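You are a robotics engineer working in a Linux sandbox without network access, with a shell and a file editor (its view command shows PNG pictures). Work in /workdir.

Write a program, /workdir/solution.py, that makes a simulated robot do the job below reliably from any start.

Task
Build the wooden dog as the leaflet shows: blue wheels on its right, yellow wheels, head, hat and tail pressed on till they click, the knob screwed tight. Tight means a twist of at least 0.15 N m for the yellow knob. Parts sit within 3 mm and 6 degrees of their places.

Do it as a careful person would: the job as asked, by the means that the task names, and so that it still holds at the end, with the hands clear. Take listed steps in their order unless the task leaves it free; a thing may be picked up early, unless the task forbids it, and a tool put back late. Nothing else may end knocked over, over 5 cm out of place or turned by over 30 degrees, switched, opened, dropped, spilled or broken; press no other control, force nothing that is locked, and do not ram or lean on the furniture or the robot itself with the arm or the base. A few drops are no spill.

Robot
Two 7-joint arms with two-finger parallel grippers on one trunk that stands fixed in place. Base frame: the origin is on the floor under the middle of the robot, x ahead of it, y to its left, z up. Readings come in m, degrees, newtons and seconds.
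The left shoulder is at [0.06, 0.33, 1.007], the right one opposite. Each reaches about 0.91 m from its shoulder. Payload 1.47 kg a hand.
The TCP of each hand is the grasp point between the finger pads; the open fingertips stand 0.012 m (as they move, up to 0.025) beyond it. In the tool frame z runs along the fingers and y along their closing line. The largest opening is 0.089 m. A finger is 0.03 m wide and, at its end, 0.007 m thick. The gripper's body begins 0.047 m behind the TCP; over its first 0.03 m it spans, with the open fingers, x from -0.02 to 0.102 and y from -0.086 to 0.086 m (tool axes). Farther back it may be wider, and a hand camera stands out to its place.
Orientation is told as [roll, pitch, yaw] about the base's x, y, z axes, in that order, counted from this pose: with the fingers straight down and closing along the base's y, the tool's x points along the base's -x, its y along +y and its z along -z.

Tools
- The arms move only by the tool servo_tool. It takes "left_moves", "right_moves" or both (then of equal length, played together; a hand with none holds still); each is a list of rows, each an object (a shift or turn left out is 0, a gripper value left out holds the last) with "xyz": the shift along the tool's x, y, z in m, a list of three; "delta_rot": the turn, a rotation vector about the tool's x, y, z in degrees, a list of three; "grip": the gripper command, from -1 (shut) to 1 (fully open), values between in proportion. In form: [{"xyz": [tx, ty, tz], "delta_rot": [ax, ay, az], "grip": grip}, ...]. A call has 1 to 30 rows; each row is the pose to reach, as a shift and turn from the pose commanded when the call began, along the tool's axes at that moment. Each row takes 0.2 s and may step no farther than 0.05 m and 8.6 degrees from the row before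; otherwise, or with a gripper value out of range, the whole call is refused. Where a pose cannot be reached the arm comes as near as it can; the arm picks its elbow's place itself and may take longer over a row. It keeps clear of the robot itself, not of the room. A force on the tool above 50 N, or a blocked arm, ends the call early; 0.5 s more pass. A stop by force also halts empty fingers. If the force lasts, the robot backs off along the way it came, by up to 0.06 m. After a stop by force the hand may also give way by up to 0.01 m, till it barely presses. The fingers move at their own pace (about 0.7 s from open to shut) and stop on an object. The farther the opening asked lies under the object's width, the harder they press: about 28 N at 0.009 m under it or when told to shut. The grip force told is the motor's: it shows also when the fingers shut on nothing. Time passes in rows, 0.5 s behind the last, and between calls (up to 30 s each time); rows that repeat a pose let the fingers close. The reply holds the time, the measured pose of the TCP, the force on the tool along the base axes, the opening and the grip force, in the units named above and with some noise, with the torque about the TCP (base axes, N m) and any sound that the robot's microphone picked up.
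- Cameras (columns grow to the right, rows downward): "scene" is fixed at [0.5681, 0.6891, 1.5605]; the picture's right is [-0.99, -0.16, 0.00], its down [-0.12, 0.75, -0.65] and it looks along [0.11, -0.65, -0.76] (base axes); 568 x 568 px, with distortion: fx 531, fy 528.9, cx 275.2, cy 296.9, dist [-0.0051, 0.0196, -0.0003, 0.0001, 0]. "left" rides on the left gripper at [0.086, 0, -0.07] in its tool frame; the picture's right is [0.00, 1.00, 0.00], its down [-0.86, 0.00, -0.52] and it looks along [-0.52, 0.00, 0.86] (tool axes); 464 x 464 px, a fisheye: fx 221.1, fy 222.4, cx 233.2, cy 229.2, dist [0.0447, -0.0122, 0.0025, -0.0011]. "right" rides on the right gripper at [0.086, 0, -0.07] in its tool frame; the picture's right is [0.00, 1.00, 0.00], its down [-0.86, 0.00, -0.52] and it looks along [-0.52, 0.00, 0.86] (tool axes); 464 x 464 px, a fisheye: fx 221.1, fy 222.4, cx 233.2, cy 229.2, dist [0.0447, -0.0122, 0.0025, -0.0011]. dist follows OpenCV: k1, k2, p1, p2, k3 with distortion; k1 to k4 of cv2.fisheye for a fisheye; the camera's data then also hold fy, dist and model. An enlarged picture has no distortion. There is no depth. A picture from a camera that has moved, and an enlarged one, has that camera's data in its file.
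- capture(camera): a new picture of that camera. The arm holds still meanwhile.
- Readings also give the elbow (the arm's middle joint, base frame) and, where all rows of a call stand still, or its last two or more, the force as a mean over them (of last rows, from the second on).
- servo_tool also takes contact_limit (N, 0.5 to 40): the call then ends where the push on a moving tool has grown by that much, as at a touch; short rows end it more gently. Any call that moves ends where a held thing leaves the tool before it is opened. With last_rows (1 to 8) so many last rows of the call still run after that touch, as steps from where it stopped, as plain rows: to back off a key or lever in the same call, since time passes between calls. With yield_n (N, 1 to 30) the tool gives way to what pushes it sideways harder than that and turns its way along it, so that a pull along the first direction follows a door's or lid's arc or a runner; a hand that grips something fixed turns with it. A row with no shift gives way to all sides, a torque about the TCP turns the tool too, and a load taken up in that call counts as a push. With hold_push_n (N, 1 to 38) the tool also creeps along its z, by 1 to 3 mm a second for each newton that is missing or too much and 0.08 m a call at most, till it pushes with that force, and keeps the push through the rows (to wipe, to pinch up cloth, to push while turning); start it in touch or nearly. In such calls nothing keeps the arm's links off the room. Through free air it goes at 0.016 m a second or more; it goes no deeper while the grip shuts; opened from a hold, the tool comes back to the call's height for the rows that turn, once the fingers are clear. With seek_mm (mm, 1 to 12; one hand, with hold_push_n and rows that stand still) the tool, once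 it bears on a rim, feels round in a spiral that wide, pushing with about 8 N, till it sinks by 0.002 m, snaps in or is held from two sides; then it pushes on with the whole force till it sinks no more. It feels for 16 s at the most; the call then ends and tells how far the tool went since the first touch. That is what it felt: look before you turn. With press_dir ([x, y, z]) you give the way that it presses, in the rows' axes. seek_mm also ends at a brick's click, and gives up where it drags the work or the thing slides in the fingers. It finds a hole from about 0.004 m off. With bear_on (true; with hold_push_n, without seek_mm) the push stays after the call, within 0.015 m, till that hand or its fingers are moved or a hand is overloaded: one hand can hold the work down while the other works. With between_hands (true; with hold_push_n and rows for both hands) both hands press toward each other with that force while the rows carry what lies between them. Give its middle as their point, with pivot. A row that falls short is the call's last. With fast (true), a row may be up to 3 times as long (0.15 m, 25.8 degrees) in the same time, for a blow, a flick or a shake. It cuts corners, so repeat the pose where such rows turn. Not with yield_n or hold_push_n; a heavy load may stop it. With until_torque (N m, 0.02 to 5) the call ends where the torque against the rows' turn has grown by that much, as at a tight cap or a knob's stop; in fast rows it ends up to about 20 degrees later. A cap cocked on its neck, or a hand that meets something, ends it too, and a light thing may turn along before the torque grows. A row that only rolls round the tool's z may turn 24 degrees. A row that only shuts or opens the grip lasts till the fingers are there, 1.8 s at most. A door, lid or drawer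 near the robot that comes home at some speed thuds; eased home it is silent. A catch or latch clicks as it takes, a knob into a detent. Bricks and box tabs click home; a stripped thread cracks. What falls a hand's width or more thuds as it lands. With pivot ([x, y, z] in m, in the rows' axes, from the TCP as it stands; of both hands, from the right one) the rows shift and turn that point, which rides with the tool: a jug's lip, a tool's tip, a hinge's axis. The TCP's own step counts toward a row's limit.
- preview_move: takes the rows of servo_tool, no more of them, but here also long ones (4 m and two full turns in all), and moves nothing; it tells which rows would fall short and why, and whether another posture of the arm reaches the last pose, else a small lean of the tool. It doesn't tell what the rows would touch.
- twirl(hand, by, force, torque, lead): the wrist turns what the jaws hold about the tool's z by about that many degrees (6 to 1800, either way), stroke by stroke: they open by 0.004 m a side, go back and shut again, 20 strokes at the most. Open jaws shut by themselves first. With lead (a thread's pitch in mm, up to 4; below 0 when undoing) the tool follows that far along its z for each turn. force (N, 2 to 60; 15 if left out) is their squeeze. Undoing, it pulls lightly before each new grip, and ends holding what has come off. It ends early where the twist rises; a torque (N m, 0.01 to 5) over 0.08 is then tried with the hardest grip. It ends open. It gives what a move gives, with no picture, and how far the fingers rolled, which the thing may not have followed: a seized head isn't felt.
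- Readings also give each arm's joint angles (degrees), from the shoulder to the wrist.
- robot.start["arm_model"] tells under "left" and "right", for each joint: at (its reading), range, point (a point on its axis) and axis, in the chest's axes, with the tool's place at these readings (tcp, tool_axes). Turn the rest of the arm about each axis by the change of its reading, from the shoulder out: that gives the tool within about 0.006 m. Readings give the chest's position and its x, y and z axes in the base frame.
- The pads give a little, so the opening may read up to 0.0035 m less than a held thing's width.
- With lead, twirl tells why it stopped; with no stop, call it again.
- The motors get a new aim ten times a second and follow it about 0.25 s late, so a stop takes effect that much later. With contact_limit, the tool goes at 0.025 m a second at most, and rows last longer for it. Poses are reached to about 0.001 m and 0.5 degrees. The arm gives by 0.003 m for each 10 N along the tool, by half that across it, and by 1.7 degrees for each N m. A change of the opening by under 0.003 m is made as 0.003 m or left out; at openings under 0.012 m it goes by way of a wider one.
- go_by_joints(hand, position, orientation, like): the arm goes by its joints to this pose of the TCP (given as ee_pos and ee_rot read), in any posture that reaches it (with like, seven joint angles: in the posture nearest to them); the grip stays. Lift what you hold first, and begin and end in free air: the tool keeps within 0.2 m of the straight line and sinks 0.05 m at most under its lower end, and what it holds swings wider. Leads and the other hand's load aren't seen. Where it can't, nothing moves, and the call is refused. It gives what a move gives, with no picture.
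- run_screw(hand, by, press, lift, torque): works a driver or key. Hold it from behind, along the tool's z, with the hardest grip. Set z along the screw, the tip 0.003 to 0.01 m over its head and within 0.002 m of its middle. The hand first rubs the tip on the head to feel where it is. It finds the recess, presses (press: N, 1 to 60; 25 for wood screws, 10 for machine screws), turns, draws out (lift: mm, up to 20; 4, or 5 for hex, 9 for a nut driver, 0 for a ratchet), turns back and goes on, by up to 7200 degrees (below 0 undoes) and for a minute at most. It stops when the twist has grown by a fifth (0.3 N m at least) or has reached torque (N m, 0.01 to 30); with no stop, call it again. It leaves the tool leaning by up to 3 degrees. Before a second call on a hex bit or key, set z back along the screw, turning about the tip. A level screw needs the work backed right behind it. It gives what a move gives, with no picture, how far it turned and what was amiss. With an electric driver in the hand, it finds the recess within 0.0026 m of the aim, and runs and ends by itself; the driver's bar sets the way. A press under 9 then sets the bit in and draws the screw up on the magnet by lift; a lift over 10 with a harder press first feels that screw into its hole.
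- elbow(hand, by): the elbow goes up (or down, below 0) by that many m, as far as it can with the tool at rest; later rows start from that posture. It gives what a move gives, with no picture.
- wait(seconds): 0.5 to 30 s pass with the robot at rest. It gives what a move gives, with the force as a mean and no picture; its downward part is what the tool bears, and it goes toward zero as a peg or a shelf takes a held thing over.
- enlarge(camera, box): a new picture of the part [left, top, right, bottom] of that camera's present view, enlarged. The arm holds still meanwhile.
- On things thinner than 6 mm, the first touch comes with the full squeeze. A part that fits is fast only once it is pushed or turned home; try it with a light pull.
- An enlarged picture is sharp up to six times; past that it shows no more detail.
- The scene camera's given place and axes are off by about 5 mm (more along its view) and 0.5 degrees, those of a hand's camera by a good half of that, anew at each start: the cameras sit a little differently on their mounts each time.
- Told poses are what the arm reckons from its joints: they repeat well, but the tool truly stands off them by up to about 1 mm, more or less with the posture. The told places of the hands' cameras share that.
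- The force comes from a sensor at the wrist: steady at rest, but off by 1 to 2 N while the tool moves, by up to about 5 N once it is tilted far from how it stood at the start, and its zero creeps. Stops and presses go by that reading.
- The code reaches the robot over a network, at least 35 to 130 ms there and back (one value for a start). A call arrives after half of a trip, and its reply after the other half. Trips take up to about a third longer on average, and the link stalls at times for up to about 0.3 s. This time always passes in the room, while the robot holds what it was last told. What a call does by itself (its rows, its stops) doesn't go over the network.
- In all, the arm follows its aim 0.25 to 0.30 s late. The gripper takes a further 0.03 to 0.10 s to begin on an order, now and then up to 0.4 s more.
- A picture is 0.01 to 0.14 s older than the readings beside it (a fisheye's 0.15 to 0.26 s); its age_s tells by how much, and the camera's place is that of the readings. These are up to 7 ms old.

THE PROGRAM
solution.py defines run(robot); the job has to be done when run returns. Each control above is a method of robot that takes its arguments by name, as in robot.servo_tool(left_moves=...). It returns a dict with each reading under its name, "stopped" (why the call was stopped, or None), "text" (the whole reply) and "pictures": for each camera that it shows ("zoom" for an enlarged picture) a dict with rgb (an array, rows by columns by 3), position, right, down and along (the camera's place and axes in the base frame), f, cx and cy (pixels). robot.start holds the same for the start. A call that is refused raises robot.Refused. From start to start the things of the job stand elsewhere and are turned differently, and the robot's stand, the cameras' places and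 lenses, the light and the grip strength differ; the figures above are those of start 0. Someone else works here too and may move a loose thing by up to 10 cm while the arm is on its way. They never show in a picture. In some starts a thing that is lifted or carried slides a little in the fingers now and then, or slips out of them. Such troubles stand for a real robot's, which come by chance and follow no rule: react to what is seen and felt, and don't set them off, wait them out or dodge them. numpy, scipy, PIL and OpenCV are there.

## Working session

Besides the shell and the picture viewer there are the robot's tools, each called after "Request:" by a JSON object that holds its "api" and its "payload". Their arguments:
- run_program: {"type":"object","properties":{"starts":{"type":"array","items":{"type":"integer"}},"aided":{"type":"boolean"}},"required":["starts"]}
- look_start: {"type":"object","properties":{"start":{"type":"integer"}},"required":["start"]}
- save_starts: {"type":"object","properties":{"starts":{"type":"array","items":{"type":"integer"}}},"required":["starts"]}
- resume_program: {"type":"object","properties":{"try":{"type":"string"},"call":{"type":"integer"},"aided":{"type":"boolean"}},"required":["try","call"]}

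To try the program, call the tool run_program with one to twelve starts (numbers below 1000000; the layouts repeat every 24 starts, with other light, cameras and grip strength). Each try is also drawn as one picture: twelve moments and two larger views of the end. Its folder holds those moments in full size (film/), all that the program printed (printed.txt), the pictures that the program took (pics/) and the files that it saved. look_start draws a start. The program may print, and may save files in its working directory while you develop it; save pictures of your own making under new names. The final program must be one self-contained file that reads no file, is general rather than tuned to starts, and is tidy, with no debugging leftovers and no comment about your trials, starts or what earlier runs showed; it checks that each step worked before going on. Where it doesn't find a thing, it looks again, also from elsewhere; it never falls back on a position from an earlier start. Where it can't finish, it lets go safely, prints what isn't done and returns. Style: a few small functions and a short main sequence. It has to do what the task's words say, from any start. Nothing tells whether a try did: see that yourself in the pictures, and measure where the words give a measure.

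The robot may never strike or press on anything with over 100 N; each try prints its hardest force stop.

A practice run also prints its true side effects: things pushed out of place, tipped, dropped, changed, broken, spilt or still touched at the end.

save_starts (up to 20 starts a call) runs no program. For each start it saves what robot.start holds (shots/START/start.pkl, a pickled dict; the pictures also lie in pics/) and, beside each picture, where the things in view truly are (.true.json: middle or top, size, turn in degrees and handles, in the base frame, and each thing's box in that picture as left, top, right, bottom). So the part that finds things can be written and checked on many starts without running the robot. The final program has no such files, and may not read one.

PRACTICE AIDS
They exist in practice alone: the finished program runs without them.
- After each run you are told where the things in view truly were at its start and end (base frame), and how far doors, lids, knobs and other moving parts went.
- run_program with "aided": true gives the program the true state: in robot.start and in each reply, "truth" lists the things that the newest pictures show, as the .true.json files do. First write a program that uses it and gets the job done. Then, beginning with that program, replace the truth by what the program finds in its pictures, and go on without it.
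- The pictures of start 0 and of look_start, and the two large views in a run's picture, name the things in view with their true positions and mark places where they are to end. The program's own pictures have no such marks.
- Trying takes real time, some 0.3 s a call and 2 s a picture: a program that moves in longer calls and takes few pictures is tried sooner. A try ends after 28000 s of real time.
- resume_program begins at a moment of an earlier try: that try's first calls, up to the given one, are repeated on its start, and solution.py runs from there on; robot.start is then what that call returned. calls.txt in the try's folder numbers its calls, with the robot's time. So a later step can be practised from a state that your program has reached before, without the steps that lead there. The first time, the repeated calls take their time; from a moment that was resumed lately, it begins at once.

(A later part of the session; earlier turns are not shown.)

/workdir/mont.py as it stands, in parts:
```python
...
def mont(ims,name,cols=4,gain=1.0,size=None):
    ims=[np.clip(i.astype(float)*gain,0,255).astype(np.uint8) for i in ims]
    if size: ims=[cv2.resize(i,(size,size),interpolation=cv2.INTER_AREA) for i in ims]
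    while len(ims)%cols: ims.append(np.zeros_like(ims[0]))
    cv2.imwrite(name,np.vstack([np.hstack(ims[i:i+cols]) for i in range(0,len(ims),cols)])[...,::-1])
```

```bash
cd /workdir && cat dev/dims.py dev/t3.py truth.py mont.py
```

```text
import sys; sys.path[:0]=['/workdir','/workdir/dev']
import pickle,time
exec(open('/workdir/dev/geo.py').read()); exec(open('/workdir/dev/vision.py').read())
from mont import *
np.set_printoptions(precision=2,suppress=True,linewidth=170)
def disc(paint,r,z,at=np.eye(4),t=0.1): return lathe(paint,[(r,z-t),(r,z+t)],at)
def puck(paint,r,z0,z1,c,at=np.eye(4)): return lathe(paint,[(r-c,z0),(r,z0+c),(r,z1-c),(r-c,z1)],at)
M={}
def model(**d):
    def f(g): M[g.__name__]=(g,d); return g
    return f
@model(L=90,W=24,H=50,r=4,nx=66,nr=10,nh=10,sq=5.5,sh=22,px=-18,pr=4,tx=-78,tr=3.5,th=10)
def body(L,W,H,r,nx,nr,nh,sq,sh,px,pr,tx,tr,th):
    return [block('red',(-L,-W,0),(L,W,H),r),lathe('wood',[(nr,H),(nr,H+nh)],shift(nx)),block('wood',(nx-sq,-sq,H),(nx+sq,sq,H+sh)),
      lathe('wood',[(pr,H),(pr,92)],shift(px)),lathe('wood',[(tr,H),(tr,H+th-1),(tr-1,H+th)],shift(tx))]
@model(R=24,h=14,c=2,a=4.5,s=64,t=3.5)
def blue(R,h,c,a,s,t): return [puck('blue',R,0,h,c),lathe('wood',[(a,h),(a,s)]),lathe('wood',[(t,s),(t,73),(t-1,74)])]
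@model(R=24,h=14,c=2,a=8)
def yellow(R,h,c,a): return [puck('yellow',R,0,h,c),disc('white',a,h)]
@model(R=19,h=10,c=2,a=10.5)
def collar(R,h,c,a): return [puck('yellow',R,0,h,c),disc('hole',a,h)]
@model(R=20,h=26,a=4.5,b=3,c=1)
def drum(R,h,a,b,c): return [lathe('white',[(R-.3,1),(R-.3,h-c),(R-c,h)]),lathe('blue',[(R,h-c-b),(R,h-c)]),lathe('blue',[(R,c),(R,c+b)]),disc('hole',a,h)]
@model(R=14,h=15,r1=12,h1=19,r2=7,h2=22)
def knob(R,h,r1,h1,r2,h2): return [lathe('yellow',[(R,0),(R,h),(r1,h1),(r2,h2),(1,23)])]
@model(R=12,h=18,c=1.5,b=4,bz=21)
def hat(R,h,c,b,bz): return [lathe('blue',[(R,0),(R,h-c),(R-c,h)]),ball('yellow',b,bz)]
@model(R=10,h=16,r1=4.5,h1=37,b=6,bz=42,a=3.6,R0=9.8)
def tail(R,h,r1,h1,b,bz,a,R0): return [lathe('red',[(R0,0),(R,h),(r1,h1)]),ball('white',b,bz)]
@model(L=25,W=29,H=21,t=5,w=4,a=4.5,r=1)
def saddle(L,W,H,t,w,a,r): return [block('green',(-L,-W,H-t),(L,W,H),r),block('green',(-L,-W,0),(L,w-W,H-1),r),block('green',(-L,W-w,0),(L,W,H-1),r),disc('hole',a,H)]
@model(L=12,W=29.5,H=35,t=5,w=5,a=4,L2=16,z0=6,z1=18,L0=9)
def ears(L,W,H,t,w,a,L2,z0,z1,L0):
    side=lambda s:Solid('brown',[(x*l,s*y,z) for x in (-1,1) for y in (W-w,W) for l,z in ((L0,0),(L2,z0),(L2,z1),(L,H-1))])
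    return [block('brown',(-L,-W,H-t),(L,W,H),1),side(1),side(-1),disc('hole',a,H)]
@model(L=24,W=23,H=42,r=5,sx=42,sw=13,s0=4,s1=24,sr=5,px=0,pr=3.3,ph=57)
def head(L,W,H,r,sx,sw,s0,s1,sr,px,pr,ph): return [block('red',(-L,-W,0),(L,W,H),r),block('white',(L-8,-sw,s0),(sx,sw,s1),sr),lathe('wood',[(pr,H),(pr,ph)],shift(px))]
def draw(pic,items,gain=1.5,k=2):
    im=cv2.resize(np.clip(pic.rgb*gain,0,255).astype(np.uint8),None,fx=k,fy=k,interpolation=cv2.INTER_CUBIC)
    for solids,pose in items:
        p,f,n,w=pic.edges(solids,pose,[],4)
        for a,b,c in zip(pic.pixels(carry(pose,p)),f,w):
            cv2.circle(im,tuple(((a+.5)*k*8-4).astype(int)),8,(255,255,255) if c>.3 and norm(a-b)<1.2 else (255,0,255),-1,cv2.LINE_AA,3)
    return im
def bundle(obs,objs,dims,mounts,free_dims=True,free_mount=True,reaches=(25,12,6,4,3),dsig=2.0,others=None):
    """obs: (pic,cam,[obj idx]); objs: [name,pose,sigma6]"""
    names=sorted({o[0] for o in objs})
    keys=[(n,k) for n in names for k in dims[n]] if free_dims else []
    base=[o[1].copy() for o in objs]; d0={k:dims[k[0]][k[1]] for k in keys}; cams=sorted(mounts)
    x=np.r_[np.zeros(6*len(objs)),np.concatenate([mounts[c] for c in cams]),[d0[k] for k in keys],np.zeros(6*len(obs))]
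    x0=x.copy(); no=6*len(objs); nm=no+6*len(cams); nd=nm+len(keys)
    if free_mount: x0[no:nm]=0
    cache={}
    def mk(n,x):
        d=dict(dims[n]); d.update({k[1]:v for k,v in zip(keys,x[nm:nd]) if k[0]==n}); key=(n,tuple(d.values()))
        if key not in cache: cache[key]=M[n][0](**d)
        return cache[key]
    pose=lambda i,x: shift(*x[6*i:6*i+3])@base[i]@turn(base[i][:3,:3].T@x[6*i+3:6*i+6])
    cam=lambda j,x: obs[j][0].told@nudge(x[no+6*cams.index(obs[j][1]):][:6])@nudge(x[nd+6*j:][:6])
    for it,reach in enumerate(reaches):
        E=[]
        for j,(pic,c,idx) in enumerate(obs):
            pic.pose=cam(j,x)
            for i in idx:
                e=pic.edges(mk(objs[i][0],x),pose(i,x),others[j] if others else [],reach)
                if len(e[0]): E.append((j,i,e,pic.meta))
        sig=np.r_[np.concatenate([o[2] for o in objs]),np.tile([3,3,3,.3,.3,.3] if free_mount else [.01]*6,len(cams)),[dsig if it>1 else .02]*len(keys),np.tile([.1,.1,.1,.02,.02,.02],len(obs))]
        def res(x):
            R=[(x-x0)/sig]; cs=[cam(j,x) for j in range(len(obs))]; ps=[pose(i,x) for i in range(len(objs))]
            for j,i,e,m in E:
                S=mk(objs[i][0],x); off=np.cumsum([0]+[len(s.points) for s in S])[m[:,0].astype(int)]; P=np.concatenate([s.points for s in S])
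                p=P[off+m[:,1].astype(int)]*(1-m[:,3:])+P[off+m[:,2].astype(int)]*m[:,3:]
                R.append(0.6*misfit(obs[j][0],(p,)+e[1:],ps[i],max(reach/5,.7),cs[j]))
            return np.concatenate(R)
        r=least_squares(res,x,max_nfev=6,x_scale=np.minimum(sig,1)); x=r.x
    sd=np.sqrt(np.diag(inv(r.jac.T@r.jac)))
    for j,o in enumerate(obs): o[0].pose=cam(j,x)
    for i,o in enumerate(objs): o[1]=pose(i,x)
    for i,c in enumerate(cams): mounts[c]=x[no+6*i:no+6*i+6]; print(c,mounts[c],sd[no+6*i:no+6*i+6])
    for n in names: print(n,' '.join('%s=%.2f(%.1f)'%(k[1],v,s) for k,v,s in zip(keys,x[nm:nd],sd[nm:nd]) if k[0]==n))
    for k,v in zip(keys,x[nm:nd]): dims[k[0]][k[1]]=v
    print('view offsets',np.abs(x[nd:].reshape(-1,6)).max(0),'rms',np.sqrt(np.mean(r.fun**2))/.6)
def truepose(t):
    n=t['name']; c=np.array(t['centre'])*1000; T=shift(*c)@turn(Z,t['yaw']); h=t['size'][2]*500
    if n=='body': return T@turn(Z,180)@shift(z=-h)
    return T@shift(z=-h)
import pickle
def run(robot):
    arms=Arm(robot,'left'),Arm(robot,'right'); out=[]
    def snap(a,box,tag):
        a.reading=robot.wait(seconds=.5)
        z=robot.enlarge(camera=a.side,box=box)['pictures']['zoom']; out.append(dict(tag=tag,cam=a.side,pic=z,tool=a.pose,opening=a['opening'])); pickle.dump(out,open('v.pkl','wb'))
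    B=[np.array(t['centre'])*1000 for t in robot.start.get('truth',[]) if 'body' in t['name']]
    for a,s in zip(arms,(1,-1)):
        a.jump(shift(540,450*s,1040)@turn(Z,180)@turn(Y,14)@DOWN); snap(a,[100,20,366,286],'survey')
    for a,s in zip(arms,(1,-1)):
        a.jump(shift(540,140*s,1040)@turn(Z,180)@turn(Y,14)@DOWN); snap(a,[100,20,366,286],'survey')
        a.jump(shift(620,200*s,900)@turn(Z,180+60*s)@turn(Y,20)@DOWN); snap(a,[110,150,356,396],'fingers')
        if B:
            for yaw,tilt,d in ((180,0,120),(100,0,120),(260,0,120),(180,30,130),(130,35,120),(230,35,120),(20,-25,120),(340,-25,120)):
                T=shift(*B[0])@turn(Z,180+(yaw-180)*s)@turn(Y,tilt)@DOWN@shift(-40,0,-d)
                if np.isfinite(a.postures([T])[1][0]):
                    try: a.jump(T); snap(a,[100,20,366,286],'cal')
                    except robot.Refused: pass
        a.jump(shift(450,450*s,1000)@turn(Z,180+30*s)@DOWN)
import json
SH={'wooden dog body':'body','blue wheel with axle':'blue','gold dog collar':'collar','pair of dog ears':'ears','green saddle':'saddle','little drum':'drum','yellow wheel':'yellow','wooden dog head':'head','yellow knob':'knob','wooden dog tail':'tail','little blue hat':'hat'}
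def truth(s):
    seen={}
    for c in ('scene','left','right'):
        for t in json.load(open(f'shots/{s}/pics/000_{c}.true.json'))['things']:
            if t['name'] in SH: seen[(t['name'],tuple(t.get('centre',[])))]=dict(t,name=SH[t['name']])
    return list(seen.values())
import numpy as np, cv2
def mont(ims,name,cols=4,gain=1.0,size=None):
    ims=[np.clip(i.astype(float)*gain,0,255).astype(np.uint8) for i in ims]
    if size: ims=[cv2.resize(i,(size,size),interpolation=cv2.INTER_AREA) for i in ims]
    while len(ims)%cols: ims.append(np.zeros_like(ims[0]))
    cv2.imwrite(name,np.vstack([np.hstack(ims[i:i+cols]) for i in range(0,len(ims),cols)])[...,::-1])
```

View /workdir/start0/pics/000_scene.png

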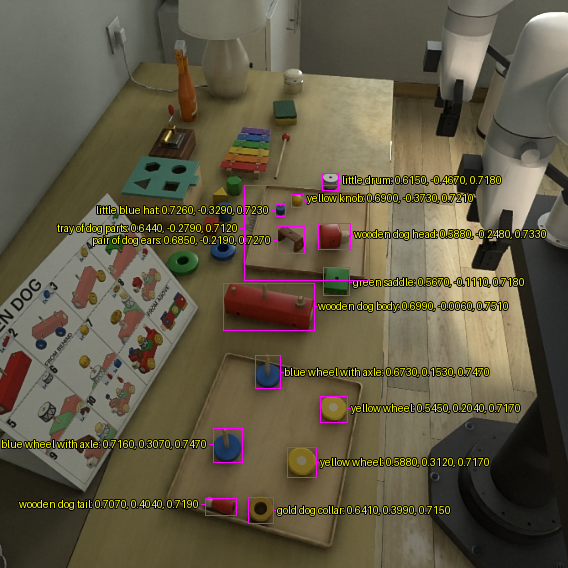

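```bash
cd /workdir && python -c "
import pickle
from mont import *
ims=[]
for s in (1,6,13):
    v=pickle.load(open(f'runs/009_start{s}/v.pkl','rb'))
    ims+=[d['pic']['rgb'] for d in v if d['tag'] in('survey','fingers')]
mont(ims,'pics/a.png',6,1.3,330)
" ; cat shots/0/pics/000_scene.true.json | head -c 3000
```

```text
{"time_s": 0.0, "things": [{"name": "wooden dog body", "centre": [0.699, -0.006, 0.751], "size": [0.18, 0.048, 0.092], "yaw": -6.0, "tilt": 0, "foot_top_z": [0.705, 0.797], "box": [223, 283, 314, 330]}, {"name": "blue wheel with axle", "centre": [0.673, 0.153, 0.747], "size": [0.048, 0.048, 0.074], "yaw": 115.0, "tilt": 0, "foot_top_z": [0.71, 0.784], "box": [255, 355, 280, 388]}, {"name": "blue wheel with axle", "centre": [0.716, 0.307, 0.747], "size": [0.048, 0.048, 0.074], "yaw": 121.0, "tilt": 0, "foot_top_z": [0.71, 0.784], "box": [213, 428, 242, 462]}, {"name": "gold dog collar", "centre": [0.641, 0.399, 0.715], "size": [0.038, 0.038, 0.01], "yaw": 51.0, "tilt": 0, "foot_top_z": [0.71, 0.72], "box": [248, 497, 273, 523]}, {"name": "pair of dog ears", "centre": [0.685, -0.219, 0.727], "size": [0.032, 0.059, 0.035], "yaw": 54.0, "tilt": 0, "foot_top_z": [0.71, 0.745], "box": [277, 226, 304, 253]}, {"name": "green saddle", "centre": [0.567, -0.111, 0.718], "size": [0.05, 0.058, 0.021], "yaw": 179.0, "tilt": 5, "foot_top_z": [0.705, 0.731], "box": [323, 267, 349, 295]}, {"name": "little drum", "centre": [0.615, -0.467, 0.718], "size": [0.04, 0.04, 0.026], "yaw": -91.0, "tilt": 0, "foot_top_z": [0.705, 0.731], "box": [322, 173, 338, 190]}, {"name": "yellow wheel", "centre": [0.545, 0.204, 0.717], "size": [0.048, 0.048, 0.014], "yaw": 44.0, "tilt": 0, "foot_top_z": [0.71, 0.724], "box": [320, 396, 347, 422]}, {"name": "yellow wheel", "centre": [0.588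, 0.312, 0.717], "size": [0.048, 0.048, 0.014], "yaw": 16.0, "tilt": 0, "foot_top_z": [0.71, 0.724], "box": [287, 447, 316, 477]}, {"name": "wooden dog head", "centre": [0.588, -0.248, 0.733], "size": [0.068, 0.046, 0.057], "yaw": 17.0, "tilt": 90, "foot_top_z": [0.71, 0.756], "box": [318, 223, 350, 249]}, {"name": "yellow knob", "centre": [0.69, -0.373, 0.721], "size": [0.028, 0.028, 0.023], "yaw": 164.0, "tilt": 0, "foot_top_z": [0.71, 0.733], "box": [291, 194, 303, 207]}, {"name": "wooden dog tail", "centre": [0.707, 0.404, 0.719], "size": [0.02, 0.02, 0.048], "yaw": -6.0, "tilt": 96, "foot_top_z": [0.707, 0.731], "box": [205, 498, 236, 515]}, {"name": "little blue hat", "centre": [0.726, -0.329, 0.723], "size": [0.024, 0.024, 0.025], "yaw": 92.0, "tilt": 0, "foot_top_z": [0.71, 0.735], "box": [275, 204, 285, 216]}, {"name": "tray of dog parts", "centre": [0.644, -0.279, 0.712], "size": [0.3, 0.27, 0.014], "yaw": -89.0, "tilt": 0, "foot_top_z": [0.705, 0.719], "box": [244, 185, 369, 280]}]}
```

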